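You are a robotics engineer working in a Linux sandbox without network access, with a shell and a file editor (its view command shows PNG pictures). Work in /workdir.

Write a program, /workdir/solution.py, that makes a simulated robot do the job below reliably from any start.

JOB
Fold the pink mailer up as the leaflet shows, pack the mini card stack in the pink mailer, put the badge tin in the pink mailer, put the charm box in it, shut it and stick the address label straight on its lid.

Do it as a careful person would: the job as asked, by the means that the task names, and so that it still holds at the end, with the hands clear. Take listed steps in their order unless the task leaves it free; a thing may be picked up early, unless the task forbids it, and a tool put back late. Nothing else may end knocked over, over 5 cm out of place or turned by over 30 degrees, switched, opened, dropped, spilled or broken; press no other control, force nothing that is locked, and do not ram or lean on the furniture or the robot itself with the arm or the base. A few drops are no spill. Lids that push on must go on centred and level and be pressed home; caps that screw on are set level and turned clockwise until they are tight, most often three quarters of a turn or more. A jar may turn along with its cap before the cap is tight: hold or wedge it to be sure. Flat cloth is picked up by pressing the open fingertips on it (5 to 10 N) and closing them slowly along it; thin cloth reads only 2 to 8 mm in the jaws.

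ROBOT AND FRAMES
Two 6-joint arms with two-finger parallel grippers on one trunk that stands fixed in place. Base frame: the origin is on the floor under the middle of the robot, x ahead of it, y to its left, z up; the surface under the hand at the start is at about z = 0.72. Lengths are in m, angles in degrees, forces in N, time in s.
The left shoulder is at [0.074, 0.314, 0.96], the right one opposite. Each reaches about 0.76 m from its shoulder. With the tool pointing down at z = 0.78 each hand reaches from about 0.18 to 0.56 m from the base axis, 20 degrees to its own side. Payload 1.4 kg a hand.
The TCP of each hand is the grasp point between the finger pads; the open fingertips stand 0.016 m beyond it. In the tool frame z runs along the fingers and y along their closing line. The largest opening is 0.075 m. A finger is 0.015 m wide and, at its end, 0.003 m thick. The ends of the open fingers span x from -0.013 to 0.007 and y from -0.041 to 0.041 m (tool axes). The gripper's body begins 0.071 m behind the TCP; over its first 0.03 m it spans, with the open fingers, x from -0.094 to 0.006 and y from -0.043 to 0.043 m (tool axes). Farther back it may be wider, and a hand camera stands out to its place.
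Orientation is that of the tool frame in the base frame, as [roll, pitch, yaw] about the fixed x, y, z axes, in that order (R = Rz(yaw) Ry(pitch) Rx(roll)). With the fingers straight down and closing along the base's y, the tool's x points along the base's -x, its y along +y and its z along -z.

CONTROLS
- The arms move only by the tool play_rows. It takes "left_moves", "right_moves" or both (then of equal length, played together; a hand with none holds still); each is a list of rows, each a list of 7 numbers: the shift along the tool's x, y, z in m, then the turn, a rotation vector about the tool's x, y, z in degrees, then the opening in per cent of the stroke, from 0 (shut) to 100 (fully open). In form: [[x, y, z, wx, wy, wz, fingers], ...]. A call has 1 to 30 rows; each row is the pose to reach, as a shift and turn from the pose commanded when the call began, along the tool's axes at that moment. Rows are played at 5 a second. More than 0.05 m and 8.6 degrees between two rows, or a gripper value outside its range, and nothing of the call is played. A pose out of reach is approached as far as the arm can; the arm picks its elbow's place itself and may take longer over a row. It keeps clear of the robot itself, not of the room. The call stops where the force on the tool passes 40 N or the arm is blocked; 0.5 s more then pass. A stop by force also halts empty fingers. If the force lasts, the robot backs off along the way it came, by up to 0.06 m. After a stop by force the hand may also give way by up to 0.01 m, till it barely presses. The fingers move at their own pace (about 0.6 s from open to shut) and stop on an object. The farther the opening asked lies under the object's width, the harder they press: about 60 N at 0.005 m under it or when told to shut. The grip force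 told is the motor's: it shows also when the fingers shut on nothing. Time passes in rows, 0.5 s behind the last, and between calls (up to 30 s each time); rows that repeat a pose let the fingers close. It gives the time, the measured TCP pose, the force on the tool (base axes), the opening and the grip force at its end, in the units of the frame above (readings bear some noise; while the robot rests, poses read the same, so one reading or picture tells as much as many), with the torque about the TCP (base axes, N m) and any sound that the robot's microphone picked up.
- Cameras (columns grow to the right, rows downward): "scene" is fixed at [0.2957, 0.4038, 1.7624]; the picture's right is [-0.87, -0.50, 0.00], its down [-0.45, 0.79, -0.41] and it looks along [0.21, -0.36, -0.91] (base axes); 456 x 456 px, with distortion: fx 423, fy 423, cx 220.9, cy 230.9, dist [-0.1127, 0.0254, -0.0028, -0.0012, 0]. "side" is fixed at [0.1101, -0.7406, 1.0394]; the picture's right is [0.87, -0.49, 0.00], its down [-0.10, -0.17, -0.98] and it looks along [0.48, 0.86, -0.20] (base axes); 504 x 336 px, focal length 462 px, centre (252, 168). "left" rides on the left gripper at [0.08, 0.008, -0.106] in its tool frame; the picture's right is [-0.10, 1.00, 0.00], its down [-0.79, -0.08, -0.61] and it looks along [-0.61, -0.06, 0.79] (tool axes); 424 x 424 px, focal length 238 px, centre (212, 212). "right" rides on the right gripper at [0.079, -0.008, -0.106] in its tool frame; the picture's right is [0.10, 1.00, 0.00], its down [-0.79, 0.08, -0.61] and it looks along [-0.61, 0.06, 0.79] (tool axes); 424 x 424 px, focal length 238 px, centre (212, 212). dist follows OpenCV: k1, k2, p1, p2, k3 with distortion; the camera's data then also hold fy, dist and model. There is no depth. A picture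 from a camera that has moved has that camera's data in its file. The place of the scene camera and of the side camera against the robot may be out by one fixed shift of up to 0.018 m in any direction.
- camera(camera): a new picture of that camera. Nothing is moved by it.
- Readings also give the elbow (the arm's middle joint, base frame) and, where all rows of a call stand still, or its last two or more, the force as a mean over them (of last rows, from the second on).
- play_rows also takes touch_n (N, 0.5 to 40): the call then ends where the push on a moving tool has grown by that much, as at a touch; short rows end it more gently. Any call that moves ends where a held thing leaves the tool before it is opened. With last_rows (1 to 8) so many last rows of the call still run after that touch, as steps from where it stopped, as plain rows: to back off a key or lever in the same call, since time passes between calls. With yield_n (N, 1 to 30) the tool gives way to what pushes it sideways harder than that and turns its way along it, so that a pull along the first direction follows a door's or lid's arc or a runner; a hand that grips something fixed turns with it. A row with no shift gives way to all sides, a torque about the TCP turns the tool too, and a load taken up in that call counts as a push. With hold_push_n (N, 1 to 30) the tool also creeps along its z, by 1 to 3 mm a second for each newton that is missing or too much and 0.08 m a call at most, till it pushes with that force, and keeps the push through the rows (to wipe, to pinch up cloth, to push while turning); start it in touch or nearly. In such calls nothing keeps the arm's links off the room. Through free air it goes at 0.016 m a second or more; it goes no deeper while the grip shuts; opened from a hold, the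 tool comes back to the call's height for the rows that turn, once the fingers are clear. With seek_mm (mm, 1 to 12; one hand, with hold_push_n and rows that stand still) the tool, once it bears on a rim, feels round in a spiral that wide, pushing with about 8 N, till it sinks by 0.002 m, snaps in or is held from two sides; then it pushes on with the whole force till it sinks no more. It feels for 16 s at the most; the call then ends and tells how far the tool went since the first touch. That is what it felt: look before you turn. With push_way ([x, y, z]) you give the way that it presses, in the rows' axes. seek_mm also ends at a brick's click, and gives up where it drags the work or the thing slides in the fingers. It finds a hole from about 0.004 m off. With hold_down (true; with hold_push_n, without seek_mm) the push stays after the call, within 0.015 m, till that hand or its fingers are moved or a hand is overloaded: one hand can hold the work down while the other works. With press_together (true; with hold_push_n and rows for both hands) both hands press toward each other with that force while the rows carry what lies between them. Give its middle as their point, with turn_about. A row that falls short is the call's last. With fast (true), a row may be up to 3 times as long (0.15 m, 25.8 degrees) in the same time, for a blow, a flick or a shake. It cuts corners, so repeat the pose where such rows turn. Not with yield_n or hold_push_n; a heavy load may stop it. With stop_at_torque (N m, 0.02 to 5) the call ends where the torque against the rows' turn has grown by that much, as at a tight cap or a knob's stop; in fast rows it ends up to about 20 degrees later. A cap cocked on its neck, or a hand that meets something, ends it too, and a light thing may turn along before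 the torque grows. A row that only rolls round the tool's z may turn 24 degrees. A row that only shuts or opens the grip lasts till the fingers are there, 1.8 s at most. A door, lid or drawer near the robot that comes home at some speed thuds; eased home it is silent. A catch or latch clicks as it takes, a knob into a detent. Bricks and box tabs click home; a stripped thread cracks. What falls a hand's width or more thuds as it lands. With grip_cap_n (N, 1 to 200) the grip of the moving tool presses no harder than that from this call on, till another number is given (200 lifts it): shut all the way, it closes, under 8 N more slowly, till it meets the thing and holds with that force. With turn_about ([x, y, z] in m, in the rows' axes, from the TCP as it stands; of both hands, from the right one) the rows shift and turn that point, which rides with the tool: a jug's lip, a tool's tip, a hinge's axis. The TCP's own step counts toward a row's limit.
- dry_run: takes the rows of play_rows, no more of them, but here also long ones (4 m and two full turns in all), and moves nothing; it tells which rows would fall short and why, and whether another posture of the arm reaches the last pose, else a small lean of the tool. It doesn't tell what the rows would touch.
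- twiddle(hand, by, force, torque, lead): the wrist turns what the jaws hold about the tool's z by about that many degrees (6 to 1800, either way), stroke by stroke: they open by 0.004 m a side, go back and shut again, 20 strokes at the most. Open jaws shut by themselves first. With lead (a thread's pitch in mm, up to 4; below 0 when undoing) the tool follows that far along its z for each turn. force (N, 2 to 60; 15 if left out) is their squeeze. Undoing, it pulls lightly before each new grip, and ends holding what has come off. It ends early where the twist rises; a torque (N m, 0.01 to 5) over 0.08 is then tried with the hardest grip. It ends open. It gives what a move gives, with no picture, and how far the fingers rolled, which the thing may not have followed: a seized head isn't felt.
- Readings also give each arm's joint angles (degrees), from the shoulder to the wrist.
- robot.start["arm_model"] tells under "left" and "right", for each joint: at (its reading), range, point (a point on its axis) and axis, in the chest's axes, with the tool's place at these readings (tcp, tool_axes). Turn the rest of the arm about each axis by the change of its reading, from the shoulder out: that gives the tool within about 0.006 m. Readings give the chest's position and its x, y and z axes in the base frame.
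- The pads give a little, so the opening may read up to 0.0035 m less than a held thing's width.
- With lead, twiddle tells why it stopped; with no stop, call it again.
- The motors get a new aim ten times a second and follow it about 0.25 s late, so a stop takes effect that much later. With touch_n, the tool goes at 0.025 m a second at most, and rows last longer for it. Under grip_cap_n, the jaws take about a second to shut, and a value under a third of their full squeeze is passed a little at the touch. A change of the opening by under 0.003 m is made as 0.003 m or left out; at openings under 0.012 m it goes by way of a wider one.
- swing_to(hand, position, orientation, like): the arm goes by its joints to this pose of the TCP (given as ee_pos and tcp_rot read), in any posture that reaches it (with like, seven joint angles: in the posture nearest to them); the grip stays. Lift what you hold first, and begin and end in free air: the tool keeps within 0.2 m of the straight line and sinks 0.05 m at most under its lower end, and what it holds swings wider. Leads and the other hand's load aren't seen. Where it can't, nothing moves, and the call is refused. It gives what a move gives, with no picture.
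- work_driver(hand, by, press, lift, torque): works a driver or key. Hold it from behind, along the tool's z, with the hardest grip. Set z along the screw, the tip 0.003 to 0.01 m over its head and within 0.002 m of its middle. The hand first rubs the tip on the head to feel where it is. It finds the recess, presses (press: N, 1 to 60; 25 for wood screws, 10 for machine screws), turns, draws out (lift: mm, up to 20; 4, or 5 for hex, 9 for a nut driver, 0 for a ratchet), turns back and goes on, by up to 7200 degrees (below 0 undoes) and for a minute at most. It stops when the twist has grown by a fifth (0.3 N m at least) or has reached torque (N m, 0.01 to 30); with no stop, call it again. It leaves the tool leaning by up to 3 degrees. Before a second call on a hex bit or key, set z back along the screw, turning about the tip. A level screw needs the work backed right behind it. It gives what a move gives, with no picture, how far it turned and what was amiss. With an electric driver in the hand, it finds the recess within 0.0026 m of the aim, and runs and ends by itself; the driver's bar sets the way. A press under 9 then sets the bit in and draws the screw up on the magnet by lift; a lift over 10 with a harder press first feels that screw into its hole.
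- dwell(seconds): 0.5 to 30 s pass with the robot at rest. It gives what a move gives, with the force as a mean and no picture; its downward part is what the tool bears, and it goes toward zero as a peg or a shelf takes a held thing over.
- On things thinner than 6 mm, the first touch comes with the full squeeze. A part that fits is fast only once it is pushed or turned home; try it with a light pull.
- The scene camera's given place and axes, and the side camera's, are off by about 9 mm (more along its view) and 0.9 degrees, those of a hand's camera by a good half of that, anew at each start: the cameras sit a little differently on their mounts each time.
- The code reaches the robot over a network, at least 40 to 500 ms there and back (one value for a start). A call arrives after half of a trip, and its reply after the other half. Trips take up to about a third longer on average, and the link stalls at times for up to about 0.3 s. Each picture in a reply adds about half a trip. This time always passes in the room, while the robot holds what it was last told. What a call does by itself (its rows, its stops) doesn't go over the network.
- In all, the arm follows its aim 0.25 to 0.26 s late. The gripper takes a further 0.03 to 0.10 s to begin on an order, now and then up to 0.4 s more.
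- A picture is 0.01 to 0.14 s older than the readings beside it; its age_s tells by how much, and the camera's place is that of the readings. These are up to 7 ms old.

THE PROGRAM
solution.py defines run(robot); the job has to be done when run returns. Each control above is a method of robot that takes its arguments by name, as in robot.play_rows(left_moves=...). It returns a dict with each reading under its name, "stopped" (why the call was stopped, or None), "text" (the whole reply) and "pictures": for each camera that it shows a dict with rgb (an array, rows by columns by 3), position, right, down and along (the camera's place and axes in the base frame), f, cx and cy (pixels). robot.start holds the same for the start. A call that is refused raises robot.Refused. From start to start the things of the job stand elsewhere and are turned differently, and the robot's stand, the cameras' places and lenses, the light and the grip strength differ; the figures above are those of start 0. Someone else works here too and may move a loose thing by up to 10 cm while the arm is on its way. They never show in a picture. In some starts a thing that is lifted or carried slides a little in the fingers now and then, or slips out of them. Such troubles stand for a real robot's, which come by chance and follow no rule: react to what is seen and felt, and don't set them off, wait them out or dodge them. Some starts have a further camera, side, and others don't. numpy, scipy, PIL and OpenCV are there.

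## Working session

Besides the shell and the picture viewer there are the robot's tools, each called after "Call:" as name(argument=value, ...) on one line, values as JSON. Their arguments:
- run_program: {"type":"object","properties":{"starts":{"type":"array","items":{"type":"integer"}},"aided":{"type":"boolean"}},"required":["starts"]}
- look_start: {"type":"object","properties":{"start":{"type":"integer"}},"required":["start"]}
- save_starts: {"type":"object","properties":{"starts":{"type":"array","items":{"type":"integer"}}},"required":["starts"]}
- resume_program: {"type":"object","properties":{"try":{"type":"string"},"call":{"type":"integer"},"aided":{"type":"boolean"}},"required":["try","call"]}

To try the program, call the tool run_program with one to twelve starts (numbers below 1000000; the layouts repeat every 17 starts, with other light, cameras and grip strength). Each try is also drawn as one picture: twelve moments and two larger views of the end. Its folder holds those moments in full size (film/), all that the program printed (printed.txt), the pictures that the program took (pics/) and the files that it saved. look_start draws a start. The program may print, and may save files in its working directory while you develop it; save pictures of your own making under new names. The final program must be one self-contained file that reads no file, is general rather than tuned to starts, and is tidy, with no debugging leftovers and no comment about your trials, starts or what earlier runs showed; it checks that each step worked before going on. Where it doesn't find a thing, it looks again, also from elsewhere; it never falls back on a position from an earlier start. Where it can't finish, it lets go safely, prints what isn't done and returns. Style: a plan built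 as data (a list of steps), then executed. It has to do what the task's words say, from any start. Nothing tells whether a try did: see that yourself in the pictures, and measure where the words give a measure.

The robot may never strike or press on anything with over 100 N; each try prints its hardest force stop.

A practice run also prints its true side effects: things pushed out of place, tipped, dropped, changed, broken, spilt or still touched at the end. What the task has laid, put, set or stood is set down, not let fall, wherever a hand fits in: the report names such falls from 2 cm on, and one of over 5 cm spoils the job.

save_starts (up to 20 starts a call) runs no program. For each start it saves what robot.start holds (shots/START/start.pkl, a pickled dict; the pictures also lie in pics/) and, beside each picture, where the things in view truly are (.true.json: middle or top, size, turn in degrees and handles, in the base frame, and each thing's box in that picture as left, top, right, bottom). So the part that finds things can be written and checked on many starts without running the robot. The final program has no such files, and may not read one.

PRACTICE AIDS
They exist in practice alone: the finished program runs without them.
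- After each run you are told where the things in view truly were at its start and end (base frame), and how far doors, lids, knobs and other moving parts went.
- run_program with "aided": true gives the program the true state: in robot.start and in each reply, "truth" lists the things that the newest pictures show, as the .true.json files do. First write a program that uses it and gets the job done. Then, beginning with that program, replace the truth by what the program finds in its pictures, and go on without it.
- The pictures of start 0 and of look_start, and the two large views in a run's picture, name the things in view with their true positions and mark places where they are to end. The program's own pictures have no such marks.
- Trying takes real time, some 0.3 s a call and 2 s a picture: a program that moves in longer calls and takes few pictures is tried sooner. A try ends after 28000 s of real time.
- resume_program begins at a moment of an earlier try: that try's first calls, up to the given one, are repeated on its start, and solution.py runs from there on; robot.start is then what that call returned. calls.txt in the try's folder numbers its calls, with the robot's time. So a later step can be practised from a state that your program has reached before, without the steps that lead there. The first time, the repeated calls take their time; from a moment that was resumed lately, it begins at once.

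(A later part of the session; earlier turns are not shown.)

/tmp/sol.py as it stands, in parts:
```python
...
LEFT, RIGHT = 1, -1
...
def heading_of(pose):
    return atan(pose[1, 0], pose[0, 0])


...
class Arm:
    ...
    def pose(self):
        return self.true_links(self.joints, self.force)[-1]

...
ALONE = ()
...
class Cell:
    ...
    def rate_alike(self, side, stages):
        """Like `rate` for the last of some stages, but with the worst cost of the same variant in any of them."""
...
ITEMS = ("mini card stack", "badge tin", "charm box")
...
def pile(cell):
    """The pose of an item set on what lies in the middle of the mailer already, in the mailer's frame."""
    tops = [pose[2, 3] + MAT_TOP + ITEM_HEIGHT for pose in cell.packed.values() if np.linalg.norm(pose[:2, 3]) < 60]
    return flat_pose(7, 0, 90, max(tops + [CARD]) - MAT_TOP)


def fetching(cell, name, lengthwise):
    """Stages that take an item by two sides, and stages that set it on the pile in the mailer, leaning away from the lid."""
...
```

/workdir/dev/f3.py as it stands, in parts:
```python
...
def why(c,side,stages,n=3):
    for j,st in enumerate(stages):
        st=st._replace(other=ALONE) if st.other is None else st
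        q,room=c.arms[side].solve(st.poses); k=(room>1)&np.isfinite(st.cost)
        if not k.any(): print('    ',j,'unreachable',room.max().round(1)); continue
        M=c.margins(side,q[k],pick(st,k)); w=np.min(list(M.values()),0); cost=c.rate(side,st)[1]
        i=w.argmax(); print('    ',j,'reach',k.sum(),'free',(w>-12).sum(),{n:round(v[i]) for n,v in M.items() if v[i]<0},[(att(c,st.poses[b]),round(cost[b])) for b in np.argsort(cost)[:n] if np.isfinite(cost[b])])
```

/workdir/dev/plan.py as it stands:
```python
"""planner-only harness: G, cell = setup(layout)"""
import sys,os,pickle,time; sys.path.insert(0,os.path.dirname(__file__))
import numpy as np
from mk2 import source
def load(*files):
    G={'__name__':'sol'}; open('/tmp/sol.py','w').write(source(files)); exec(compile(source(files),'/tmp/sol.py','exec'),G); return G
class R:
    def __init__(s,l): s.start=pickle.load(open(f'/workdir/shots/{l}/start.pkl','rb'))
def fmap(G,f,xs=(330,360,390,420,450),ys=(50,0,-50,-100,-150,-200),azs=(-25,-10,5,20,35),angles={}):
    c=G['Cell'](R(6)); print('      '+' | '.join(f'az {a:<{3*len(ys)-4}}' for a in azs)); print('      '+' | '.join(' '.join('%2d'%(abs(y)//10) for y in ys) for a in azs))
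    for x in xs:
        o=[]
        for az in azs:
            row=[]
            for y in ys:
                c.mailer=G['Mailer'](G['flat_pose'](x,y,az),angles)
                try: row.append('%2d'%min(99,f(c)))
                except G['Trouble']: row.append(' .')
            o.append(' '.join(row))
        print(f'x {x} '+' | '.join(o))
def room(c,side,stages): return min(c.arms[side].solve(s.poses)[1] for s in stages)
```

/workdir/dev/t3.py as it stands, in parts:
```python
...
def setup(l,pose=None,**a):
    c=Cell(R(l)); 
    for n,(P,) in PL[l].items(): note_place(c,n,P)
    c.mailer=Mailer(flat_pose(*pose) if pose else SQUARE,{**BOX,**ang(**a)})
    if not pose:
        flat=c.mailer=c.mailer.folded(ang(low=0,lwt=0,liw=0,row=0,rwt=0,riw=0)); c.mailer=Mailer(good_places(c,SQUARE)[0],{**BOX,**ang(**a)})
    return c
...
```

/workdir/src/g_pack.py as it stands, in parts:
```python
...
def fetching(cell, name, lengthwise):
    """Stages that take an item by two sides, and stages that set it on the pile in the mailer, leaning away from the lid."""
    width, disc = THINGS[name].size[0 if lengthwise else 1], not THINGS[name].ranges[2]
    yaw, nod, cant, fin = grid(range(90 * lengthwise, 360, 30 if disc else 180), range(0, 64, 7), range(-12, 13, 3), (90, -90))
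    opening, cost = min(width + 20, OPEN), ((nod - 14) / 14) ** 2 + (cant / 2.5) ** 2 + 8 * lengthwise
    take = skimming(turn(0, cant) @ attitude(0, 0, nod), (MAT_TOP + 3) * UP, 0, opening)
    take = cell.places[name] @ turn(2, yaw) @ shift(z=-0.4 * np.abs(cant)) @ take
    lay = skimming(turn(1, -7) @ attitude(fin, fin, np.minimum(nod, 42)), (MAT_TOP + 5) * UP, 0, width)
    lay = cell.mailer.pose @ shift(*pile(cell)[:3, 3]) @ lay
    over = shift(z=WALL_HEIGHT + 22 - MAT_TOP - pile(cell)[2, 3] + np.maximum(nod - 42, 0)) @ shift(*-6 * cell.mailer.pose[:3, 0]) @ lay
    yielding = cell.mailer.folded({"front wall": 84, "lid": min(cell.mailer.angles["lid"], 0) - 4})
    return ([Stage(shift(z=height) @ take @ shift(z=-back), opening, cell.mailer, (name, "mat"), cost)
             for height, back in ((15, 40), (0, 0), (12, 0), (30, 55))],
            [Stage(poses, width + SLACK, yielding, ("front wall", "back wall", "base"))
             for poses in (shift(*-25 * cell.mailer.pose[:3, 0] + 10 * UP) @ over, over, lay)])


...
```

```bash
cd /workdir && cat src/x_dev.py src/y1.py dev/t3.py dev/box.sh dev/m.sh dev/mk2.py
```

```text
# ---- development only
import os, pickle, sys, time
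np.set_printoptions(precision=1, suppress=True, linewidth=200)
OUT=open('out.txt','w')
def say(*a): print(*a,file=OUT); OUT.flush()
START=int(os.getcwd().split('start')[-1]) if 'start' in os.getcwd() else 0
CAL={6:{LEFT:[.2,.3,.3,2.9,-.1,1.8,17.6,2.9,-5,-.3,-.9,-.1],RIGHT:[-.9,.2,0,.9,-2,-2.8,3.9,2.9,-3.4,.1,-.8,-.2]}}
short=lambda n:''.join(w[0] for w in n.split())
LONG={short(n):n for n in PANELS}
def ang(**a): return {LONG[k]:v for k,v in a.items()}
KEEP=None
class Dev(Cell):
    told=0; n=0; t=0; G=np.eye(4); step=None
    def __init__(s,robot):
        s.mock=type(robot).__name__=='Sim'; s.truth={}
        if s.mock: globals().update(JOINT_SAG=np.zeros(6),JOINT_PLAY=np.zeros(6))
        if robot.start['time_s']>1 and not s.mock:
            import glob
            for f in sorted(glob.glob(f'/workdir/runs/*_start{START}/ck_*.pkl'),reverse=True):
                d=pickle.load(open(f,'rb'))
                if abs(d['t']-robot.start['time_s'])<.01: break
            else: raise SystemExit('no checkpoint')
            blank=pickle.load(open(f'/workdir/shots/{START%17}/start.pkl','rb')); Cell.__init__(s,type('R',(),{'start':blank})); s.robot=robot
            arms=d.pop('arms'); m=d.pop('mailer'); s.blocks={k:Block(*v) for k,v in d.pop('blocks').items()}; s.__dict__.update(d); s.mailer=Mailer(*m); say('resumed',f,s.step)
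            for k in SIDE: s.arms[k].__dict__.update(arms[k])
        else: Cell.__init__(s,robot)
        s.note(robot.start)
    def checkpoint(s,step):
        s.step=step
        if s.mock: return
        s.wait(.5); d={k:v for k,v in s.__dict__.items() if k not in('robot',)}
        d.update(arms={k:a.__dict__ for k,a in s.arms.items()},mailer=(s.mailer.pose,s.mailer.angles),blocks={k:(b.pose,b.size) for k,b in s.blocks.items()})
        pickle.dump(d,open(f'ck_{s.n:04d}.pkl','wb')); say(f'CHECKPOINT #{s.n} t{s.t:.0f} {step}')
    def looked(s,p,m,a,doubts):
        t=s.true_mailer(); d=six_of(inv(t.pose)@m.pose)
        say(f'   look #{s.n} {len(a)} {a.mean() if len(a) else 0:.2f} d{d} moved{six_of(inv(s.mailer.pose)@m.pose)[[0,1,5]]} ±{doubts["pose"]:.1f} '+' '.join(f"{short(n)}={m.angles[n]:.0f}±{v:.0f}({t.angles[n]:.0f})" for n,v in doubts.items() if n!='pose' and(v>1.5 or abs(m.angles[n]-t.angles[n])>2 or abs(m.angles[n]-s.mailer.angles[n])>2)))
        im=p.rgb.copy(); im[p.hidden>0]=im[p.hidden>0]*.8+(0,0,30); im=cv2.resize(im.astype('uint8'),None,fx=1.5,fy=1.5,interpolation=cv2.INTER_CUBIC)[...,::-1].copy()
        e=visible_edges(p,m); o,c=edge_offsets(p,e,3)
        for q,oo,cc in zip(e.pixels,o,c): cv2.circle(im,tuple(int(v) for v in ((q+.5)*1.5-.5)*8),9,(0,160,0) if cc>.4 and abs(oo)<1.5 else (0,255,255) if cc>.4 else (0,0,255),-1,cv2.LINE_AA,3)
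        cv2.imwrite(f'look_{s.n:04d}.jpg',im); pickle.dump(dict(rgb=p.rgb.astype('uint8'),hidden=np.packbits(p.hidden>0),pose=p.pose,focal=p.focal,centre=p.centre,distortion=p.distortion,guess=(s.mailer.pose,s.mailer.angles),found=(m.pose,m.angles),true=(t.pose,t.angles)),open(f'look_{s.n:04d}.pkl','wb'))
    def note(s,r):
        s.fresh=set()
        for t in r.get('truth') or []: n=t['name'].replace('pink mailer ',''); s.truth[n]=t; s.fresh.add(n)
        s.t=r.get('time_s',s.t)
    def call(s,c,**k):
        r=Cell.call(s,c,**k); s.n+=1; s.note(r)
        if TEXT: say('TEXT',s.n,[k for k in r if not k.startswith(('left_','right_'))],[l for l in r['text'].split('\n') if not l.startswith(('left_','right_','chest','time_s'))])
        if r.get('sound'): say('   SOUND #%d'%s.n,r['sound'])
        if r.get('stopped') or any('out of reach' in k for k in r): say('   STOP #%d'%s.n,r.get('stopped'),[r[k] for k in r if 'out of reach' in k])
        return r
    def true_mailer(s):
        m=s.truth['pink mailer']; return Mailer(s.G@flat_pose(1000*m['centre'][0],1000*m['centre'][1],m['yaw']+90),{n:t['now'] for n,t in s.truth.items() if n in PANELS})
    def cheat(s,*cams):
        for c in cams: s.call('camera',camera=c)
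        s.mailer=s.true_mailer()
    def show(s,tag,side=None,cam=None,pt=FINGERTIP):
        if cam: s.call('camera',camera=cam)
        m=s.truth['pink mailer']; o=f'#{s.n} t{s.t:.0f} {tag}'
        if side:
            a=s.arms[side]; B=inv(s.mailer.pose); o+=f' tip{apply(B@a.pose,pt)} err{apply(B@a.pose,pt)-apply(B@a.target,pt)} F{B[:3,:3]@a.load} w{a.width:.1f} lag {np.linalg.norm(six_of(inv(a.reading)@a.command).reshape(2,3),axis=1).round()}'
        say(o,'|',np.array(m['centre'])*1000,round(m['yaw']+90,1),m['tilt'],' '.join(f"{short(n)}{'' if n in s.fresh else '~'}={t['now']:.{0 if abs(t['now'])>9 else 1}f}" for n,t in s.truth.items() if 'now' in t and abs(t['now'])>.45))
    def thread(s,side,stages,alike=0): return s.planned(Cell.thread,side,stages,alike)
    def route(s,side,goal,opening):
        t=time.time(); r=Cell.route(s,side,goal,opening)
        if VERBOSE and time.time()-t>1.5: say(f'   route {SIDE[side]} {time.time()-t:.1f}s',len(r))
        return r
    def planned(s,f,side,stages,*a):
        t=time.time()
        try: r=f(s,side,stages,*a)
        except Trouble:
            say('   NO WAY',SIDE[side],np.r_[s.mailer.pose[:2,3],heading_of(s.mailer.pose)].round())
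            for j,st in enumerate(stages if VERBOSE>1 and not s.told else []):
                s.told=1
                q,room=s.arms[side].solve(st.poses); k=(room>1)&np.isfinite(st.cost)
                if not k.any(): say('    ',j,'unreachable',room.max().round(1)); continue
                M=s.margins(side,q[k],pick(st,k)); w=np.min(list(M.values()),0); i=w.argmax(); say('    ',j,'reach',k.sum(),'free',(w>-12).sum(),{n:round(v[i]) for n,v in M.items() if v[i]<0})
            raise
        if VERBOSE:
            w={}; rooms=[]; A=[]
            for j,st in enumerate(picks(stages,r)):
                q,room=s.arms[side].solve(st.poses); rooms.append(room)
                for n,v in s.margins(side,q,st).items():
                    if v<w.get(n,(-1,))[0]: w[n]=(round(float(v)),j)
                R=(inv(flat_pose(0,0,heading_of(s.mailer.pose)))@st.poses)[:3,:3] if s.mailer else st.poses; tw,ln=atan(R[1,2],R[0,2]),np.degrees(np.arccos(np.clip(-R[2,2],-1,1))); U=inv(attitude(0,tw,ln))[:3,:3]@R
                a=f'{wrap(-atan(U[1,0],U[0,0])):.0f}/{tw:.0f}/{ln:.0f}'
                if VERBOSE>2: say('     ',j,q.round(0),room.round(0),a)
                if not A or A[-1]!=a: A.append(a)
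            say(f'   {f.__name__} {SIDE[side]} {time.time()-t:.1f}s room {min(rooms):.0f} effort {s.effort:.0f}',w,' '.join(A if VERBOSE>1 else A[:1]+A[1:][-1:]))
        return r
    def observe(s,tag='',*a,**k):
        if not s.mock: s.call('camera',camera='scene')
        guess=s.mailer; true=s.true_mailer()
        s.mailer=Mailer(true.pose,{**(guess.angles if guess else {}),**{n:a for n,a in true.angles.items() if n in s.fresh}}); s.show(tag)
    def trace(s,tag,side=None,cam=None,pt=FINGERTIP):
        if VERBOSE: s.show(tag,side,None if s.mock else cam,pt)
    def begin(s):
        if s.step: return
        s.cheat()
        for k in SIDE: s.park(k)
        if s.mock:
            for n,(P,) in pickle.load(open('/workdir/dev/places.pkl','rb'))[s.robot.layout].items(): note_place(s,n,P)
            if not CALIBRATE: return
        def surv():
            p=photograph(s)
            for n in THINGS:
                miss=survey(s,p,[n]); t=s.truth.get(n); P=s.places.get(n)
                say('   ',n,round(p.rating,2),miss or np.r_[P[:2,3],heading_of(P)],t and not miss and np.r_[(inv(s.G)@P)[:2,3]-1000*np.array(t['centre'][:2]),wrap(heading_of(P)-t['yaw']-90*(n=='address label'),180)])
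        if not s.mock: surv()
        calibrate(s); s.G=s.mailer.pose@inv(s.true_mailer().pose)
        if not s.mock: surv()
        say('L',s.arms[LEFT].errors,'\nR',s.arms[RIGHT].errors,'\nG',six_of(inv(s.true_mailer().pose)@s.G@s.true_mailer().pose)); s.checkpoint('calibrated')
real_look=look
def look(c,side=None,choices=(),moved=14.0):
    if c.mock and not CALIBRATE: c.cheat(); return None
    try: d=real_look(c,side,choices,moved)
    except Trouble:
        if not RESCUE: raise
        say('   LOOK FAILED'); d=photograph(c,side)
    if RESCUE:
        t=c.true_mailer(); e=six_of(inv(t.pose)@c.mailer.pose); bad={n:a for n,a in t.angles.items() if n in c.fresh and abs(a-c.mailer.angles[n])>8}
        if bad: say('   RESCUE',{short(n):(round(c.mailer.angles[n]),a) for n,a in bad.items()}); c.mailer=c.mailer.folded(bad)
        if np.abs(e).max()>7: say('   RESCUE',e); c.mailer=c.mailer.folded({},t.pose)
    return d
real_locate=locate
def locate(p,thing,near,ranges):
    c=CELL
    if not c.mock: return real_locate(p,thing,near,ranges)
    name=[n for n in THINGS if THINGS[n] is thing][0]; t=c.truth[name]; p.rating=1; h=heading_of(near)
    return flat_pose(1000*t['centre'][0],1000*t['centre'][1],h+wrap(t['yaw']+90*(name==LABEL)-h,180)*(ranges[2]>0),near[2,3])
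def found(s,p,name,pose):
    t=s.truth.get(name); say(f'   found #{s.n}',name,round(p.rating,2),pose is not None and t and np.r_[(inv(s.G)@pose)[:2,3]-1000*np.array(t['centre'][:2]),wrap(heading_of(inv(s.G)@pose)-t['yaw']-90*(name=='address label'),180)])
def things(s):
    B=inv(s.true_mailer().pose)@s.G
    say('   things',*[f"{short(n)}{apply(B,1000*np.array(t['centre'])).round()} {wrap(t['yaw']+heading_of(B),180):.0f}/{t['tilt']:.0f}" for n,t in s.truth.items() if n in ITEMS+(LABEL,)])
Dev.found=found; Dev.things=things
def steps(c,*todo):
    names=[' '.join([t[0].__name__]+[str(a) for a in t[1:3] if not isinstance(a,tuple)]) for t in todo]
    for n,t in list(zip(names,todo))[names.index(c.step)+1 if c.step in names else 0:]:
        for attempt in range(2):
            say('>>',n)
            try: t[0](c,*t[1:]); break
            except Trouble as e:
                say('   TROUBLE',e)
                if attempt and not GOON: raise
                for k in SIDE: c.arms[k].burden=EMPTY
                for k in SIDE: lift_off(c,k,max(c.arms[k].width+8,20),80)
                c.observe('recovered')
                for k in SIDE: c.park(k)
                c.observe('recovered')
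        c.show('done'); t[0] in (pack,lay_label,press_label,shut_lid) and c.things(); c.checkpoint(n)
GOON=1; RESCUE=1; VERBOSE=1; TEXT=0; CALIBRATE=0
def run(robot):
    import traceback
    global CELL
    CELL=c=Dev(robot)
    try: main(c)
    except Exception: say(''.join(traceback.format_exc().splitlines(True)[-7:]))
def place(c,k):
    c.station=(ASKEW,SQUARE)[k]; slide(c,good_places(c,c.station)[0])
def upright(c,end): carry_over(c,BACK,94,1) if end==BACK else swing_front_wall(c,93,1)
def todo(kind):
    return ([(place,0),(pry,'front wall',(RIGHT,LEFT),(-50,-25,25,50),17,13,20,35),(pry,'left lid wing',(LEFT,RIGHT),(-58,),17,7,13),(raise_back_wall,LEFT,126,8 if kind else 20)]
      +([(carry_over,BACK,146,15),(swing_front_wall,100,4),(carry_over,FRONT,146,15)] if kind else [(swing_front_wall,112,20)])
      +[(fold_ear,RIGHT,FRONT),(fold_ear,RIGHT,BACK),(place,1),(fold_ear,LEFT,FRONT),(fold_ear,LEFT,BACK),
      (pry,'left inner wall',(LEFT,),(-25,0,25),17,7,14),(roll_in,LEFT),(pry,'right inner wall',(RIGHT,),(-25,0,25),17,7,14),(roll_in,RIGHT),(upright,FRONT),(upright,BACK),
      *[(pack,n) for n in ITEMS],(fold_wing,LEFT),(fold_wing,RIGHT),(crease_tuck,),(shut_lid,),(lay_label,),(press_label,)])
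def main(c):
    c.begin(); c.station=c.station if c.station is not None else ASKEW
    if c.mock and not c.step: c.robot.set(**SET); c.wait(.5); c.cheat()
    steps(c,*todo(KIND if KIND is not None else int(START%17 not in (10,12,1)))[FROM:TO])
FROM=0;TO=99;SET={};KIND=None
from f3 import *
PL=pickle.load(open('/workdir/dev/places.pkl','rb'))
BOX=ang(fw=86,bw=86,lfe=90,lbe=90,rfe=90,rbe=90,low=90,lwt=90,liw=90,row=90,rwt=90,riw=90,llw=10)
def setup(l,pose=None,**a):
    c=Cell(R(l)); 
    for n,(P,) in PL[l].items(): note_place(c,n,P)
    c.mailer=Mailer(flat_pose(*pose) if pose else SQUARE,{**BOX,**ang(**a)})
    if not pose:
        flat=c.mailer=c.mailer.folded(ang(low=0,lwt=0,liw=0,row=0,rwt=0,riw=0)); c.mailer=Mailer(good_places(c,SQUARE)[0],{**BOX,**ang(**a)})
    return c
def worst(c,side,stages):
    w={}
    for j,st in enumerate(stages):
        q,room=c.arms[side].solve(st.poses)
        for n,v in {**c.margins(side,q,st),'room':room-9}.items():
            if v<w.get(n,(-1,))[0]: w[n]=(round(float(v)),j)
    return w
BW=float(sys.argv[1]) if sys.argv[1:] else 86
if __name__=='__main__':
  for l in (1,3,5,8,11,16):
    c=setup(l,bw=BW); o=f'{l:2d} {np.r_[c.mailer.pose[:2,3],heading_of(c.mailer.pose)].round()}'
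    for n in ITEMS:
        t=time.time(); w=plan_packing(c,LEFT,n); T=w.stages[0][1].poses; o+=f"| {w.effort:.0f} {time.time()-t:.1f}s cant {np.degrees(np.arcsin(T[2,1])):.0f} {att(c,w.stages[1][2].poses)} {worst(c,LEFT,sum(w.stages,[]))}".replace("'",'')
        c.packed[n]=pile(c); c.blocks.pop(n)
    print(o)
#!/bin/bash
# box.sh LAYOUT FROM TO "extra SET" args...   (steps 18.. = pack)
cd /workdir; L=$1; A=$2; B=$3; S=$4; shift 4
dev/m.sh $L x_dev.py y1.py "G={'FROM':$A,'TO':$B,'KIND':1,'GOON':0,'SET':dict(fw=86,bw=86,lfe=90,lbe=90,rfe=90,rbe=90,low=90,lwt=90,liw=90,row=90,rwt=90,riw=90,$S),'VERBOSE':${V:-1}}" "pose=${P:-(.40,-.05,4)}" "$@"
#!/bin/bash
cd /workdir; python3 dev/loc2.py "$@" 2>&1 | grep -v '^  File\|^    [a-z~^]\|^ *[~^]\|^Traceback' | sed 's/ 721.4\]/]/; s/ 0\.0 / /' | cut -c1-${W:-230}
import sys,os
d=os.path.dirname(os.path.abspath(__file__))+'/../src/'
def source(extra): return '\n\n'.join(open(d+f).read() for f in sorted(x for x in os.listdir(d) if x[0]<'x' and x.endswith('.py'))+list(extra))
if __name__=='__main__': open(d+'../solution.py','w').write(source(sys.argv[1:]))
```

```bash
cd /workdir && sed -n 290,308p src/f_fold.py; cat src/d_see.py
```

```text
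        if least < EASY:
            break
    cell.mailer = mailer
    if best is not None:
        slide(cell, best)
        work = easiest(planner, sides)
    if work is None:
        raise Trouble("the arms cannot get at the work")
    return work


def eased(cell, work, hinge, seconds):
    """Keep a panel at the end of its way for a while; gives the stages that let it spring back, and where it will rest."""
    cell.wait(seconds)
    rest = settled(work[-1].mailer.angles[hinge], seconds + 2)
    back = [(stage, stage.mailer.angles[hinge]) for stage in work[-2::-1] if stage.mailer.angles[hinge] > rest - 14]
    return [stage._replace(force=stage.force * np.clip((angle - rest) / (angle - settled(angle)), 0, 1)) for stage, angle in back], rest


# ---------------------------------------------------------------- seeing the mailer

COLOURS = {"pink": (190, 146, 158), "wood": (175, 155, 122), "white": (205, 205, 205), "paper": (160, 156, 150),
           "slate": (62, 66, 75), "blue": (55, 79, 110), "yellow": (195, 172, 68), "purple": (102, 70, 142),
           "teal": (50, 115, 118), "black": (32, 32, 33), "floor": (75, 58, 38), "red": (150, 85, 85)}


class Picture:
    """A picture, its camera's pose, and how pink each of its pixels is."""

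    def __init__(self, data):
        self.rgb = np.asarray(data["rgb"], np.float32)
        self.focal, self.centre = vec(data["f"], data.get("fy", data["f"])), vec(data["cx"], data["cy"]) - 0.5
        self.distortion = np.zeros(5) if data.get("dist") is None else data["dist"]
        self.pose = self.given = camera_pose(data)
        red, green, blue = np.moveaxis(cv2.GaussianBlur(self.rgb, (0, 0), 0.6), -1, 0)
        magenta = np.sqrt(red * blue) - green
        clear = (magenta > 0.12 * green + 3) & (red > blue) & (red > 70)
        self.pink = magenta / (np.median(magenta[clear]) if clear.sum() > 200 else 35)
        self.cast = np.median(self.rgb[clear], axis=0) / COLOURS["pink"] if clear.sum() > 200 else np.ones(3)
        dark = (red < 0.42 * np.percentile(red, 85)) & (self.pink < 0.4)
        self.hidden = cv2.dilate(cv2.morphologyEx(dark.astype(np.uint8), cv2.MORPH_OPEN, np.ones((6, 6))), np.ones((7, 7)))
        self.covered = np.pad(np.zeros(np.subtract(red.shape, 4), np.uint8), 2, constant_values=1)
        self.hidden |= self.covered

    @property
    def eye(self):
        return self.pose[:3, 3]

    def project(self, points):
        local = (points - self.eye) @ self.pose[:3, :3]
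        x, y = np.moveaxis(np.clip(local[..., :2] / np.maximum(local[..., 2:], 1), -1.3, 1.3), -1, 0)
        k1, k2, p1, p2, k3 = self.distortion
        r = x * x + y * y
        radial = 1 + r * (k1 + r * (k2 + r * k3))
        return np.stack([x * radial + 2 * p1 * x * y + p2 * (r + 2 * x * x),
                         y * radial + 2 * p2 * x * y + p1 * (r + 2 * y * y)], -1) * self.focal + self.centre

    def at(self, image, pixels, order=1):
        return map_coordinates(image, np.moveaxis(pixels[..., ::-1], -1, 0), order=order, mode="nearest")

    def hide(self, centres, radii):
        """Mark the pixels that these balls cover."""
        depths = (centres - self.eye) @ self.pose[:3, 2]
        for pixel, radius, depth in zip(self.project(centres), radii, depths):
            if depth > 1.5 * radius + 20:
                cv2.circle(self.covered, tuple(int(round(p)) for p in pixel), int(self.focal[0] * (radius + 2) / depth + 1), 1, -1)
        self.hidden |= self.covered


def card_model():
    """Points along all panels' outlines with their outward directions, and the planes that bound each panel."""
    owners, points, outward, planes = [], [], [], np.tile(vec(0, 0, 0, -1), (len(PANELS), 10, 1))
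    for index, panel in enumerate(PANELS.values()):
        planes[index, :2] = (0, 0, 1, -CARD / 2), (0, 0, -1, -CARD / 2)
        for k, (a, b) in enumerate(zip(panel.outline, np.roll(panel.outline, -1, 0))):
            normal = np.r_[unit(b - a)[::-1] * (1, -1), 0]
            planes[index, 2 + k] = np.r_[normal, -normal[:2] @ a]
            count = int(np.linalg.norm(b - a) / 5)
            for share in (np.arange(count) + 0.5) / max(count, 1):
                owners.append(index), points.append(np.r_[a + (b - a) * share, 0]), outward.append(normal)
    return np.array(owners), np.array(points), np.array(outward), planes


OWNERS, OUTLINE, OUTWARD, PLANES = card_model()


def carried_by(hinge):
    """The panels that turn with a hinge."""
    names = [hinge]
    for name, panel in PANELS.items():
        names += [name] * (panel.parent in names)
    return names


CARRIED = {hinge: np.isin(list(PANELS), carried_by(hinge)) for hinge in PANELS}
Edges = namedtuple("Edges", "owners points outward pixels normals slopes")


def first_hits(frames, eye, points):
    """For the lines of sight through points: the panel met first (-1 for none), and whether on one of its faces."""
    planes = (PLANES @ inv(frames)).reshape(-1, 4).astype(np.float32)
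    rates = ((points - eye).astype(np.float32) @ planes[:, :3].T).reshape(-1, *PLANES.shape[:2])
    rates[np.abs(rates) < 1e-6] = 1e-6
    crossings = -(planes @ np.r_[eye, 1].astype(np.float32)).reshape(PLANES.shape[:2]) / rates
    entries, exits = np.where(rates < 0, crossings, 0), np.where(rates > 0, crossings, np.inf).min(-1)
    depths = entries.max(-1)
    depths[depths >= exits] = np.inf
    panels, rays = depths.argmin(1), np.arange(len(points))
    met = np.isfinite(depths[rays, panels])
    return np.where(met, panels, -1), met & (entries[rays, panels].argmax(-1) < 2)


def visible_edges(picture, mailer, among=slice(None)):
    """The points at which a pink face should border on something else in a picture."""
    frames = np.array(list(mailer.frames().values()))
    owners, own = OWNERS[among], frames[OWNERS[among]]
    points = own[:, :3, 3] + np.einsum("nij,nj->ni", own[:, :3, :3], OUTLINE[among])
    outward = np.einsum("nij,nj->ni", own[:, :3, :3], OUTWARD[among])
    points += own[:, :3, 2] * CARD / 2 * np.sign(((picture.eye - points) * own[:, :3, 2]).sum(1))[:, None]
    pixels = picture.project(points)
    rates = np.stack([picture.project(points + step) - pixels for step in np.eye(3)], -1)
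    along = np.einsum("nij,nj->ni", rates, np.cross(own[:, :3, 2], outward))
    normals = unit(along[:, ::-1] * (1, -1) + 1e-9)
    slopes = np.einsum("ni,nij->nj", normals, rates)
    scale = (slopes * outward).sum(1, keepdims=True)
    edges = Edges(owners, points, outward, pixels, normals * np.sign(scale), slopes * np.sign(scale))
    keep = np.flatnonzero((picture.at(picture.hidden, pixels, 0) == 0) & (np.abs(scale[:, 0]) > 0.15) & (np.linalg.norm(along, axis=1) > 0.15))
    step = outward[keep] / np.abs(scale[keep])
    keep = keep[(seen := ~first_hits(frames, picture.eye, points[keep] + 2.4 * step)[1])]
    inside, face = first_hits(frames, picture.eye, points[keep] - 2 * step[seen])
    return Edges(*[field[keep[face & (inside == owners[keep])]] for field in edges])


def edge_offsets(picture, edges, reach):
    """How far outward of each expected edge the pink ends in the picture, and how clearly."""
    steps = np.arange(-reach - 2, reach + 2.1, 0.5)
    pixels = edges.pixels[:, None] + steps[:, None] * edges.normals[:, None]
    pink = picture.at(picture.pink, pixels)
    capped = np.clip(pink, 0, 0.8) / 0.8
    clearness = (capped[:, :-8] + capped[:, 1:-7] + capped[:, 2:-6]) / 3 - np.minimum(capped[:, 6:-2], capped[:, 8:])
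    fall = pink[:, 2:-6] - pink[:, 6:-2]
    rating = np.clip(clearness, 0, 1) * np.clip(fall, 0, 1.5) * np.exp(-(steps[4:-4] / reach) ** 2) * (picture.at(picture.hidden, pixels[:, 4:-4], 0) == 0)
    rows, best = np.arange(len(pink)), np.clip(rating.argmax(1), 1, len(steps) - 10)
    before, peak, after = (fall[rows, best + k] for k in (-1, 0, 1))
    offsets = steps[4 + best] + np.clip(0.25 * (after - before) / np.maximum(2 * peak - before - after, 1e-3), -0.75, 0.75)
    return offsets, np.clip(clearness[rows, best], 0, 1) * (rating[rows, best] > 0.03)


def agreement(picture, mailer, among=slice(None), reach=2.5):
    """For each edge point that should be in view, how well the picture bears it out (0 to 1)."""
    offsets, clearness = edge_offsets(picture, visible_edges(picture, mailer, among), reach)
    return np.clip(clearness / 0.6, 0, 1) / (1 + (offsets / (0.7 * reach)) ** 4)


def scan(picture, pose, ranges, steps, radius, template):
    """The pose, within ranges of x, y and heading, at which a template's points meet the highest values.

    For each step's size the template gives images, points in the thing's frame, and their weights.
    """
    scale = picture.focal[0] / np.linalg.norm(picture.eye - pose[:3, 3])
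    for step in steps:
        sizes = vec(step, step, np.degrees(step / radius))
        x, y, heading = grid(*[np.arange(-n, n + 1) * size for n, size in zip(np.ceil(ranges / sizes), sizes)])
        poses, ratings = pose @ shift(x, y) @ turn(2, heading), 0
        for image, points, weights in template(step):
            blurred = cv2.GaussianBlur(image, (0, 0), max(0.5 * step * scale, 0.6))
            ratings += np.concatenate([picture.at(blurred, picture.project(apply(part, points)), int(step * scale < 1.5)) @ weights
                                       for part in np.array_split(poses, len(poses) // 2000 + 1)])
        pose, ranges = poses[ratings.argmax()], 1.4 * sizes * (np.asarray(ranges) > 0)
    return pose


def search(picture, mailer, distance, angle):
    """The mailer moved over the table, by up to this distance and angle, to where its outline suits the picture best."""
    pink = np.where(picture.hidden, 0.5, np.clip(picture.pink * 2 - 0.5, 0, 1)).astype(np.float32)
    frames = np.array(list(mailer.frames().values()))
    points = frames[OWNERS, :3, 3] + np.einsum("nij,nj->ni", frames[OWNERS, :3, :3], OUTLINE)
    outward = np.einsum("nij,nj->ni", frames[OWNERS, :3, :3], OUTWARD)
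    rim = np.flatnonzero(first_hits(frames, picture.eye, points + 10 * outward)[0] < 0)
    rim = rim[::len(rim) // 120 + 1]
    pairs = apply(inv(mailer.pose), np.concatenate([points[rim] - 9 * outward[rim], points[rim] + 9 * outward[rim]]))
    return mailer.folded({}, scan(picture, mailer.pose, (distance, distance, angle), (14, 6, 2.5), 170,
                                  lambda step: [(pink, pairs, np.repeat([1, -1], len(rim)))]))


def fit(picture, mailer, spread, hinges, reaches=(10, 7, 5, 4, 3, 3), start=None):
    """The mailer adjusted to a picture's edges, and the information that these hold on its pose and the named hinges.

    `spread` tells how unsure its pose is (shifts and turns in its own frame), `hinges` how unsure each angle.
    """
    weights, state = np.r_[spread, list(hinges.values())] ** -2.0, start or mailer
    for reach in reaches:
        edges, frames = visible_edges(picture, state), state.frames()
        offsets, clearness = edge_offsets(picture, edges, reach)
        turning = [np.radians(np.cross(edges.points - frame[:3, 3], edges.slopes) @ frame[:3, :3])
                   for frame in [state.pose] + [frames[name] for name in hinges]]
        rates = np.column_stack([edges.slopes @ state.pose[:3, :3], turning[0]]
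                                + [-rate[:, 1] * CARRIED[name][edges.owners] for name, rate in zip(hinges, turning[1:])])
        known = np.r_[six_of(inv(mailer.pose) @ state.pose), [state.angles[name] - mailer.angles[name] for name in hinges]]
        change = np.zeros(len(weights))
        for tolerance in np.linspace(reach, max(reach / 4, 0.8), 5):
            trust = 0.4 * clearness ** 2 / (1 + ((offsets - rates @ change) / tolerance) ** 2) ** 2
            information = rates.T @ (trust[:, None] * rates)
            change = np.linalg.solve(information + np.diag(weights), rates.T @ (trust * offsets) - weights * known)
        state = state.folded({name: state.angles[name] + step for name, step in zip(hinges, change[6:])}, state.pose @ pose_of(change[:6]))
    return state, information


# ---------------------------------------------------------------- calibrating

ARM_SPREAD = np.repeat(vec(2, 2, 10, 1, 6, 0.6), 3)
SCENE_SPREAD = np.repeat(vec(14, 1.0), 3)
HAND_JITTER = np.repeat(vec(0.7, 0.2), 3)
SEEN_FINGERTIPS = vec((4.7, -39.2, 14.8), (4.7, 39.2, 14.8))
LINE_OF_SIGHT = unit(vec(-0.3, 0, 1))
Sighting = namedtuple("Sighting", "side picture joints mailer weight")


def photograph(cell, side=None):
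    """A picture of one hand's camera or of the scene camera, with the camera's calibrated pose and the arms marked."""
    name = SIDE.get(side, "scene")
    for _ in range(4 if side else 0):
        before = cell.arms[side].reading
        cell.wait(0.5)
        if np.abs(cell.arms[side].reading - before).max() < 1:
            break
    picture = Picture(cell.call("camera", camera=name)["pictures"][name])
    picture.cast = cell.casts.setdefault(name, picture.cast)
    picture.pose = cell.arms[side].pose @ cell.arms[side].true_lens() if side else picture.given @ pose_of(cell.scene_error)
    if side:
        burden = cell.arms[side].burden
        picture.hide(apply(cell.arms[side].pose, burden[None, :3]), burden[3:])
    for other in set(SIDE) - {side}:
        arm = cell.arms[other]
        links = arm.true_links(arm.joints)
        picture.hide(*arm.balls(links, arm.width))
        for a, b in zip(links[1:3], links[2:4]):
            picture.hide(np.linspace(a[:3, 3], b[:3, 3], 10), np.full(10, 35))
    return picture


def viewing(cell, side, point, distances, attitudes, cost=0.0):
    """The best of the poses in which a hand's camera sees a point from one of these distances, clear of the fingers."""
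    lens = cell.arms[side].lens[:3, 3]
    poses = np.concatenate([placed(attitudes, point, lens + distance * LINE_OF_SIGHT) for distance in distances])
    cost = (cost + np.zeros((len(distances), len(attitudes))) + np.arange(len(distances))[:, None]).ravel()
    return cell.choose(side, [Stage(poses, OPEN, cell.mailer, (), cost), Stage(shift(z=-35) @ poses, OPEN, cell.mailer)])[0].poses


def fingertip_pixels(pictures, arm):
    """Where the open fingers end in a hand's pictures; they are what stays dark in all of them."""
    light = np.percentile([picture.rgb.max(2) for picture in pictures], 75, axis=0).astype(np.float32)
    found = []
    for u, v in pictures[0].project(apply(pictures[0].pose @ inv(arm.lens), SEEN_FINGERTIPS)).astype(int) - 45:
        window = cv2.resize(light[v:v + 100, u:u + 90], None, fx=4, fy=4)
        labels = cv2.connectedComponents((window < (np.percentile(window, 2) + np.median(window[:200])) / 2).astype(np.uint8))[1]
        rows, columns = np.nonzero(labels == np.bincount(labels[-1], minlength=2)[1:].argmax() + 1)
        if not len(rows) or rows.min() == 0:
            raise Trouble(f"the {arm.name} hand's fingertips are not seen")
        found.append((u + (columns[rows < rows.min() + 5].mean() + 0.5) / 4 - 0.5, v + rows.min() / 4 - 0.5))
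    return np.array(found)


def sight(cell, side):
    """How the flat mailer lies before a camera, and how much that finding counts; None if it is not made out."""
    picture = photograph(cell, side)
    mailer, information = fit(picture, cell.mailer, (40, 40, 20, 4, 4, 8), {}, (16, 12, 9, 6, 4, 3, 2, 2), search(picture, cell.mailer, 42, 9))
    borne_out = agreement(picture, mailer)
    if borne_out.sum() < 35 or borne_out.mean() < 0.7:
        return None
    doubt = inv(information + 1e-4 * np.eye(6))
    if side:
        tool = inv(mailer.pose) @ cell.arms[side].pose
        lever = np.transpose([six_of(tool @ pose_of(step) @ inv(tool)) for step in np.diag(HAND_JITTER)])
        doubt += lever @ lever.T
    return Sighting(side, picture, side and cell.arms[side].joints, inv(picture.pose) @ mailer.pose, inv(np.linalg.cholesky(doubt)))


def explain(cell, sightings, fingertips):
    """Adjust the arms, the cameras and the mailer's place to all sightings; tells how badly each is then met."""
    def misfits(values):
        cell.arms[LEFT].errors, cell.arms[RIGHT].errors, cell.scene_error, place = np.split(values, (18, 36, 42))
        cell.mailer = Mailer(flat_pose(*place))
        cameras = {None: iter([s.picture.given @ pose_of(cell.scene_error) for s in sightings if not s.side])}
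        for side in {s.side for s in sightings} - {None}:
            arm = cell.arms[side]
            cameras[side] = iter(arm.true_links(np.array([s.joints for s in sightings if s.side == side]))[-1] @ arm.true_lens())
        parts = [s.weight @ six_of(inv(next(cameras[s.side]) @ s.mailer) @ cell.mailer.pose) for s in sightings]
        for side, (picture, pixels) in fingertips.items():
            seen = picture.project(apply(picture.pose @ inv(cell.arms[side].true_lens()), SEEN_FINGERTIPS))
            parts.append((seen - pixels).ravel() / 0.5)
        return np.concatenate(parts + [values[:42] / np.r_[ARM_SPREAD, ARM_SPREAD, SCENE_SPREAD]])

    start = np.r_[cell.arms[LEFT].errors, cell.arms[RIGHT].errors, cell.scene_error, cell.mailer.pose[:2, 3], heading_of(cell.mailer.pose)]
    best = least_squares(misfits, start, loss="soft_l1", f_scale=2.5, x_scale="jac", max_nfev=8).x
    return np.linalg.norm(misfits(best)[:6 * len(sightings)].reshape(-1, 6), axis=1)


def varied_views(cell, side, count):
    """Poses for looking at the flat mailer whose joint angles differ as much as they can."""
    attitudes = ATTITUDES[-ATTITUDES[:, 2, 2] > cos(50)]
    lens = cell.arms[side].lens[:3, 3]
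    poses = np.concatenate([placed(attitudes, apply(cell.mailer.pose, vec(x, side * y, 0)), lens + 250 * LINE_OF_SIGHT)
                            for x, y in ((-40, 0), (0, 90), (60, 0), (110, 40))])
    joints, cost = cell.rate(side, Stage(poses, OPEN, cell.mailer))
    good = np.flatnonzero(cost + cell.rate(side, Stage(shift(z=-45) @ poses, OPEN, cell.mailer))[1] < 1)
    if len(good) < count:
        raise Trouble(f"the {SIDE[side]} hand cannot get a view of the mailer")
    chosen = [good[np.linalg.norm(joints[good] - np.median(joints[good], axis=0), axis=1).argmin()]]
    while len(chosen) < count:
        chosen.append(good[np.linalg.norm((joints[good, None] - joints[chosen]) * (1, 1, 1, 1, 1, 0.6), axis=2).min(1).argmax()])
    return poses[chosen[:1] + sorted(chosen[1:], key=lambda i: joints[i, 5])]


def calibrate(cell):
    """Find the flat mailer and, by looking at it from many sides, the errors of the arms and of the cameras."""
    for side in SIDE:
        cell.park(side)
    cell.mailer = search(photograph(cell), Mailer(flat_pose(360, -90, 0)), 240, 54)
    sightings, fingertips = [sight(cell, None)], {}
    if sightings[0] is None:
        raise Trouble("the flat mailer is not seen")
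    for side in SIDE:
        for pose in varied_views(cell, side, 7):
            cell.travel(side, pose, OPEN)
            sightings += filter(None, [sight(cell, side)])
            misfits = explain(cell, sightings, fingertips)
        pictures = [s.picture for s in sightings if s.side == side]
        if len(pictures) < 5:
            raise Trouble(f"the {SIDE[side]} camera has too few good views of the mailer")
        fingertips[side] = pictures[0], fingertip_pixels(pictures, cell.arms[side])
        cell.park(side)
    misfits = explain(cell, sightings + list(filter(None, [sight(cell, None)])), fingertips)
    say("   misfits", misfits)
    if np.sort(misfits)[-2] > 6 or misfits[[0, -1]].max() > 6:
        raise Trouble("the pictures of the mailer do not agree")


# ---------------------------------------------------------------- following the mailer

def swept(picture, mailer, paths):
    """Of several ways in which the mailer may be folded, the one that the picture bears out best."""
    return mailer.folded(max(paths, key=lambda angles: (agreement(picture, mailer.folded(angles), reach=3) - 0.4).sum()))


def span(hinge, low, high):
    """Angles of a hinge between two bounds, in steps that suit the length of what it carries."""
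    step = 2 if hinge in ("back wall", "lid") or "outer" in hinge else 3.5
    return [{hinge: angle} for angle in np.arange(low, high + 1, step)]


def follow_mailer(picture, mailer, choices, moved, height):
    """The mailer as a picture shows it, how well it does, and how unsure the pose and the angles then are."""
    hinges = {name: 0.7 + angle / 25 for name, angle in list(mailer.angles.items())[1:] if angle > 2}
    hinges.update({name: 12 for paths in choices for name in paths[0]})
    spread = np.r_[moved, moved, height, height / 3, height / 3, moved / 2]
    state = search(picture, mailer, moved, moved / 3) if moved > 10 else mailer
    state = fit(picture, state, spread, hinges, (10, 7, 5))[0]
    for paths in choices:
        state = swept(picture, state, paths + [{}])
    guess = mailer.folded({name: state.angles[name] for paths in choices for name in paths[0]})
    state, information = fit(picture, guess, spread, hinges, (5, 4, 3, 3), state)
    doubts = np.sqrt(np.diag(inv(information + np.diag(np.r_[spread, list(hinges.values())] ** -2.0))))
    return state, agreement(picture, state), dict(zip(hinges, doubts[6:]), pose=np.linalg.norm(doubts[[0, 1, 5]]))


def look(cell, side=None, choices=(), moved=14.0):
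    """Bring the model of the mailer up to date with a new picture, and give that picture.

    `choices` are lists of ways in which parts of it may be folded. If it is not where it was, it is looked for.
    """
    picture = photograph(cell, side)
    for reach in (moved, 130):
        guess = cell.mailer if reach == moved else search(photograph(cell), cell.mailer, reach, 36)
        state, borne_out, doubts = follow_mailer(picture, guess, choices, max(moved, 14 * (reach != moved)), 3.0 if side else 0.7)
        cell.looked(picture, state, borne_out, doubts)
        if borne_out.sum() > 25 and borne_out.mean() > 0.6:
            cell.mailer = state
            return picture
    raise Trouble("the mailer is not made out")
```

```bash
cd /workdir && cat src/e_things.py; cat dev/f3.py
```

```text
# ---------------------------------------------------------------- seeing the other things

Face = namedtuple("Face", "colours points outward sides", defaults=((1, -1),))
Thing = namedtuple("Thing", "faces size centre ranges")


def rim(corners, height, closed=True):
    """Points along an outline that runs anticlockwise, and their outward directions."""
    corners = np.array(corners, float)
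    lines = list(zip(corners, np.roll(corners, -1, 0)))[:len(corners) - 1 + closed]
    gap = sum(np.linalg.norm(b - a) for a, b in lines) / 36
    spots = [(*(a + (b - a) * (k + 0.5) / n), height, *(unit(b - a)[::-1] * (1, -1)), 0)
             for a, b in lines for n in [max(round(np.linalg.norm(b - a) / gap), 1)] for k in range(n)]
    return np.split(np.array(spots), 2, axis=1)


def oblong(length, width, x=0.0):
    return [(x + a * length / 2, b * width / 2) for a, b in ((-1, -1), (1, -1), (1, 1), (-1, 1))]


def disc(diameter):
    return [(cos(angle) * diameter / 2, sin(angle) * diameter / 2) for angle in range(0, 360, 15)]


MAT_TOP, FEEDER_TOP, ITEM_HEIGHT = 6.0, 75.0, 16.0
LABEL_LENGTH, LABEL_WIDTH = 78.0, 54.0
ANYWHERE = (330, 650, 90)
THINGS = {
    "mat": Thing([Face(("blue",), *rim(oblong(280, 180), MAT_TOP))], (280, 180, MAT_TOP), 0, ANYWHERE),
    "address label": Thing([Face(("white", "paper"), *rim(oblong(LABEL_LENGTH, LABEL_WIDTH), FEEDER_TOP)),
                            Face(("slate",), *rim([(-8, -59), (104, -59), (104, 59), (-8, 59)], FEEDER_TOP, False), (1, 0))],
                           (144, 118, FEEDER_TOP), 32, ANYWHERE),
    "leaflet": Thing([Face(("paper", "white", "red"), *rim([(50, 210), (0, 210), (0, -210), (50, -210)], 4, False), (1, 0)),
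                      Face(("wood",), *rim([(0, 210), (0, -210)], 4, False), (-1, 1))], (160, 420, 300), 80, (220, 400, 25)),
    "table's edge": Thing([Face(("wood", "pink", "blue"), *rim([(0, 300), (0, -300)], 0, False))], (0, 0, 0), 0, (330, 0, 15)),
    "mini card stack": Thing([Face(("white", "paper", "teal"), *rim(oblong(85, 54), MAT_TOP + 11))],
                             (85, 54, MAT_TOP + ITEM_HEIGHT), 0, (220, 220, 90)),
    "badge tin": Thing([Face(("yellow",), *rim(disc(42), MAT_TOP + ITEM_HEIGHT))], (52, 52, MAT_TOP + ITEM_HEIGHT), 0, (220, 220, 0)),
    "charm box": Thing([Face(("purple",), *rim(oblong(62, 42), MAT_TOP + 9))], (62, 42, MAT_TOP + ITEM_HEIGHT), 0, (220, 220, 90))}
ITEMS = ("mini card stack", "badge tin", "charm box")


def likeness(picture, colours):
    """How surely each pixel has one of these colours rather than another one that there is to see."""
    apart = np.log(cv2.GaussianBlur(picture.rgb, (0, 0), 0.5) / picture.cast + 8)[..., None, :] - np.log(np.add(list(COLOURS.values()), 8))
    light = apart.mean(-1)
    squares = ((apart - light[..., None]) ** 2).sum(-1) / 0.12 ** 2 + (light / 0.35) ** 2
    odds = np.exp(squares.min(-1, keepdims=True) - squares)
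    return np.where(picture.covered, 0.3, odds @ np.isin(list(COLOURS), colours) / odds.sum(-1)).astype(np.float32)


def locate(picture, thing, near, ranges):
    """Where a picture shows a thing, within ranges of x, y and heading from a pose; None if it is not made out there."""
    images = [likeness(picture, face.colours) for face in thing.faces]
    radius = max(np.linalg.norm(thing.faces[0].points[:, :2], axis=1))
    pixel = np.linalg.norm(picture.eye - near[:3, 3]) / picture.focal[0]
    steps = np.geomspace(min(radius / 4, 16), pixel / 5, 5)

    def template(step):
        depth = np.clip(step, 1.6 * pixel, None) + 1.5
        return [(image, np.concatenate([face.points - depth * face.outward, face.points + depth * face.outward]),
                 np.repeat(face.sides, len(face.points)) / len(face.points)) for image, face in zip(images, thing.faces)]

    pose = scan(picture, near, ranges, steps, radius, template)
    picture.rating = min(picture.at(image, picture.project(apply(pose, points))) @ weights for image, points, weights in template(pixel))
    return pose if picture.rating > 0.4 else None


def note_place(cell, name, pose):
    thing = THINGS[name]
    if name in ITEMS and "mat" in cell.blocks:
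        on_mat = cell.blocks["mat"].distance(vec(*pose[:2, 3], TABLE + 1)) < 0
        pose = flat_pose(*pose[:2, 3], heading_of(pose), TABLE - MAT_TOP * (not on_mat))
    cell.places[name] = pose
    if thing.size[2]:
        cell.blocks[name] = Block(pose @ shift(thing.centre, 0, thing.size[2] / 2), thing.size)


def survey(cell, picture, names):
    """Find things in a picture of the whole table; tells which of them it does not show."""
    missing = []
    for name in names:
        near = cell.places.get("mat") if name in ITEMS else None
        ranges = THINGS[name].ranges if near is not None or name not in ITEMS else (*ANYWHERE[:2], THINGS[name].ranges[2])
        pose = locate(picture, THINGS[name], flat_pose({"leaflet": 740, "table's edge": 150}.get(name, 450), 0, 0) if near is None else near, ranges)
        if pose is None:
            missing.append(name)
        else:
            note_place(cell, name, pose)
    return missing
from plan import *
G=load('x_dev.py'); globals().update({k:v for k,v in G.items() if k!='__name__'})
c=Cell(R(6))
def att(c,P):
    R=(inv(flat_pose(0,0,heading_of(c.mailer.pose)))@P)[:3,:3]; tw,ln=atan(R[1,2],R[0,2]),np.degrees(np.arccos(np.clip(-R[2,2],-1,1))); U=inv(attitude(0,tw,ln))[:3,:3]@R
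    return f'{wrap(-atan(U[1,0],U[0,0])):.0f}/{tw:.0f}/{ln:.0f}'
def why(c,side,stages,n=3):
    for j,st in enumerate(stages):
        st=st._replace(other=ALONE) if st.other is None else st
        q,room=c.arms[side].solve(st.poses); k=(room>1)&np.isfinite(st.cost)
        if not k.any(): print('    ',j,'unreachable',room.max().round(1)); continue
        M=c.margins(side,q[k],pick(st,k)); w=np.min(list(M.values()),0); cost=c.rate(side,st)[1]
        i=w.argmax(); print('    ',j,'reach',k.sum(),'free',(w>-12).sum(),{n:round(v[i]) for n,v in M.items() if v[i]<0},[(att(c,st.poses[b]),round(cost[b])) for b in np.argsort(cost)[:n] if np.isfinite(cost[b])])
```

```bash
cd /workdir && sed -i 's/"lid": min(cell.mailer.angles\["lid"\], 0) - 4})/"lid": min(cell.mailer.angles["lid"], 0) - 5, "tuck flap": min(cell.mailer.angles["tuck flap"], 0) - 10})/' src/g_pack.py && cd dev && time python3 t3.py 90 2>&1 | tail -12
```

```text
 1 [400. -50.   5.]| 47 0.1s cant -9 -91/-64/16 {room: (-5, 3), badge tin: (-2, 1), mailer: (-11, 6)}| 19 1.0s cant 0 -90/-45/10 {mailer: (-9, 6)}| 2 0.2s cant 0 -91/-64/16 {mailer: (-3, 6)}
 3 [ 370. -130.   20.]| 32 0.2s cant 0 -91/-64/16 {mailer: (-11, 6)}| 20 0.9s cant 0 -91/-64/16 {mailer: (-9, 6)}| 2 0.2s cant 0 -91/-64/16 {mailer: (-3, 6)}
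Traceback (most recent call last):
  File "/workdir/dev/t3.py", line 23, in <module>
    t=time.time(); w=plan_packing(c,LEFT,n); T=w.stages[0][1].poses; o+=f"| {w.effort:.0f} {time.time()-t:.1f}s cant {np.degrees(np.arcsin(T[2,1])):.0f} {att(c,w.stages[1][2].poses)} {worst(c,LEFT,sum(w.stages,[]))}".replace("'",'')
                     ~~~~~~~~~~~~^^^^^^^^^^
  File "/tmp/sol.py", line 1707, in plan_packing
    raise Trouble(f"the {SIDE[side]} hand cannot get at the {name}")
sol.Trouble: the left hand cannot get at the charm box
real	0m13.313s
user	0m12.652s
sys	0m0.173s
```

```bash
cd /workdir/dev && cat > t1.py <<'E'
from t3 import *
c=setup(5,bw=90)
for n in ITEMS[:2]: c.packed[n]=pile(c); c.blocks.pop(n)
n=ITEMS[2]; print(c.places[n][:2,3],heading_of(c.places[n]),c.mailer.pose[:2,3],heading_of(c.mailer.pose), {k:(v[:2,3].round(),round(heading_of(v))) for k,v in c.places.items()})
for lw in (0,1):
    a,b=fetching(c,n,lw); print(lw); why(c,LEFT,a+b)
    for leg in (a,b):
        print(np.isfinite(c.rate_alike(LEFT,[s._replace(other=ALONE) for s in leg])[1]).sum())
E
python3 t1.py
```

```text
[644. 182.] 80.0 [370. -70.] 10.0 {'mat': (array([556., 188.]), -5), 'leaflet': (array([ 778., -167.]), 0), "table's edge": (array([252.,   0.]), 0), 'address label': (array([ 469., -506.]), -3), 'mini card stack': (array([465., 209.]), 89), 'badge tin': (array([557., 221.]), 75), 'charm box': (array([644., 182.]), 80)}
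0
     0 unreachable -18.0
     1 unreachable -18.0
     2 unreachable -18.0
     3 unreachable -18.0
     4 reach 180 free 180 {} [('-93/-82/42', 0), ('-90/-0/7', 0), ('-93/-82/42', 0)]
     5 reach 180 free 180 {} [('-93/-82/42', 0), ('-93/-82/42', 0), ('-91/-64/16', 0)]
     6 reach 180 free 180 {'mailer': -3} [('-90/-45/10', 2), ('-90/-45/10', 2), ('-90/-45/10', 2)]
0
180
1
     0 reach 108 free 108 {} [('-20/-20/28', 9), ('-20/-20/28', 9), ('-20/-20/35', 10)]
     1 reach 108 free 76 {} [('-20/-20/28', 9), ('-20/-20/28', 9), ('-20/-20/35', 10)]
     2 reach 108 free 90 {} [('-20/-20/28', 9), ('-20/-20/28', 9), ('-20/-20/35', 10)]
     3 reach 108 free 108 {} [('-20/-20/28', 9), ('-20/-20/28', 9), ('-20/-20/35', 10)]
     4 reach 180 free 180 {} [('-93/-82/42', 0), ('-90/-0/7', 0), ('-93/-82/42', 0)]
     5 reach 180 free 180 {'mailer': -2} [('-93/-82/42', 1), ('-93/-82/42', 1), ('-93/-82/42', 1)]
     6 reach 180 free 0 {'mailer': -12} []
76
0
```

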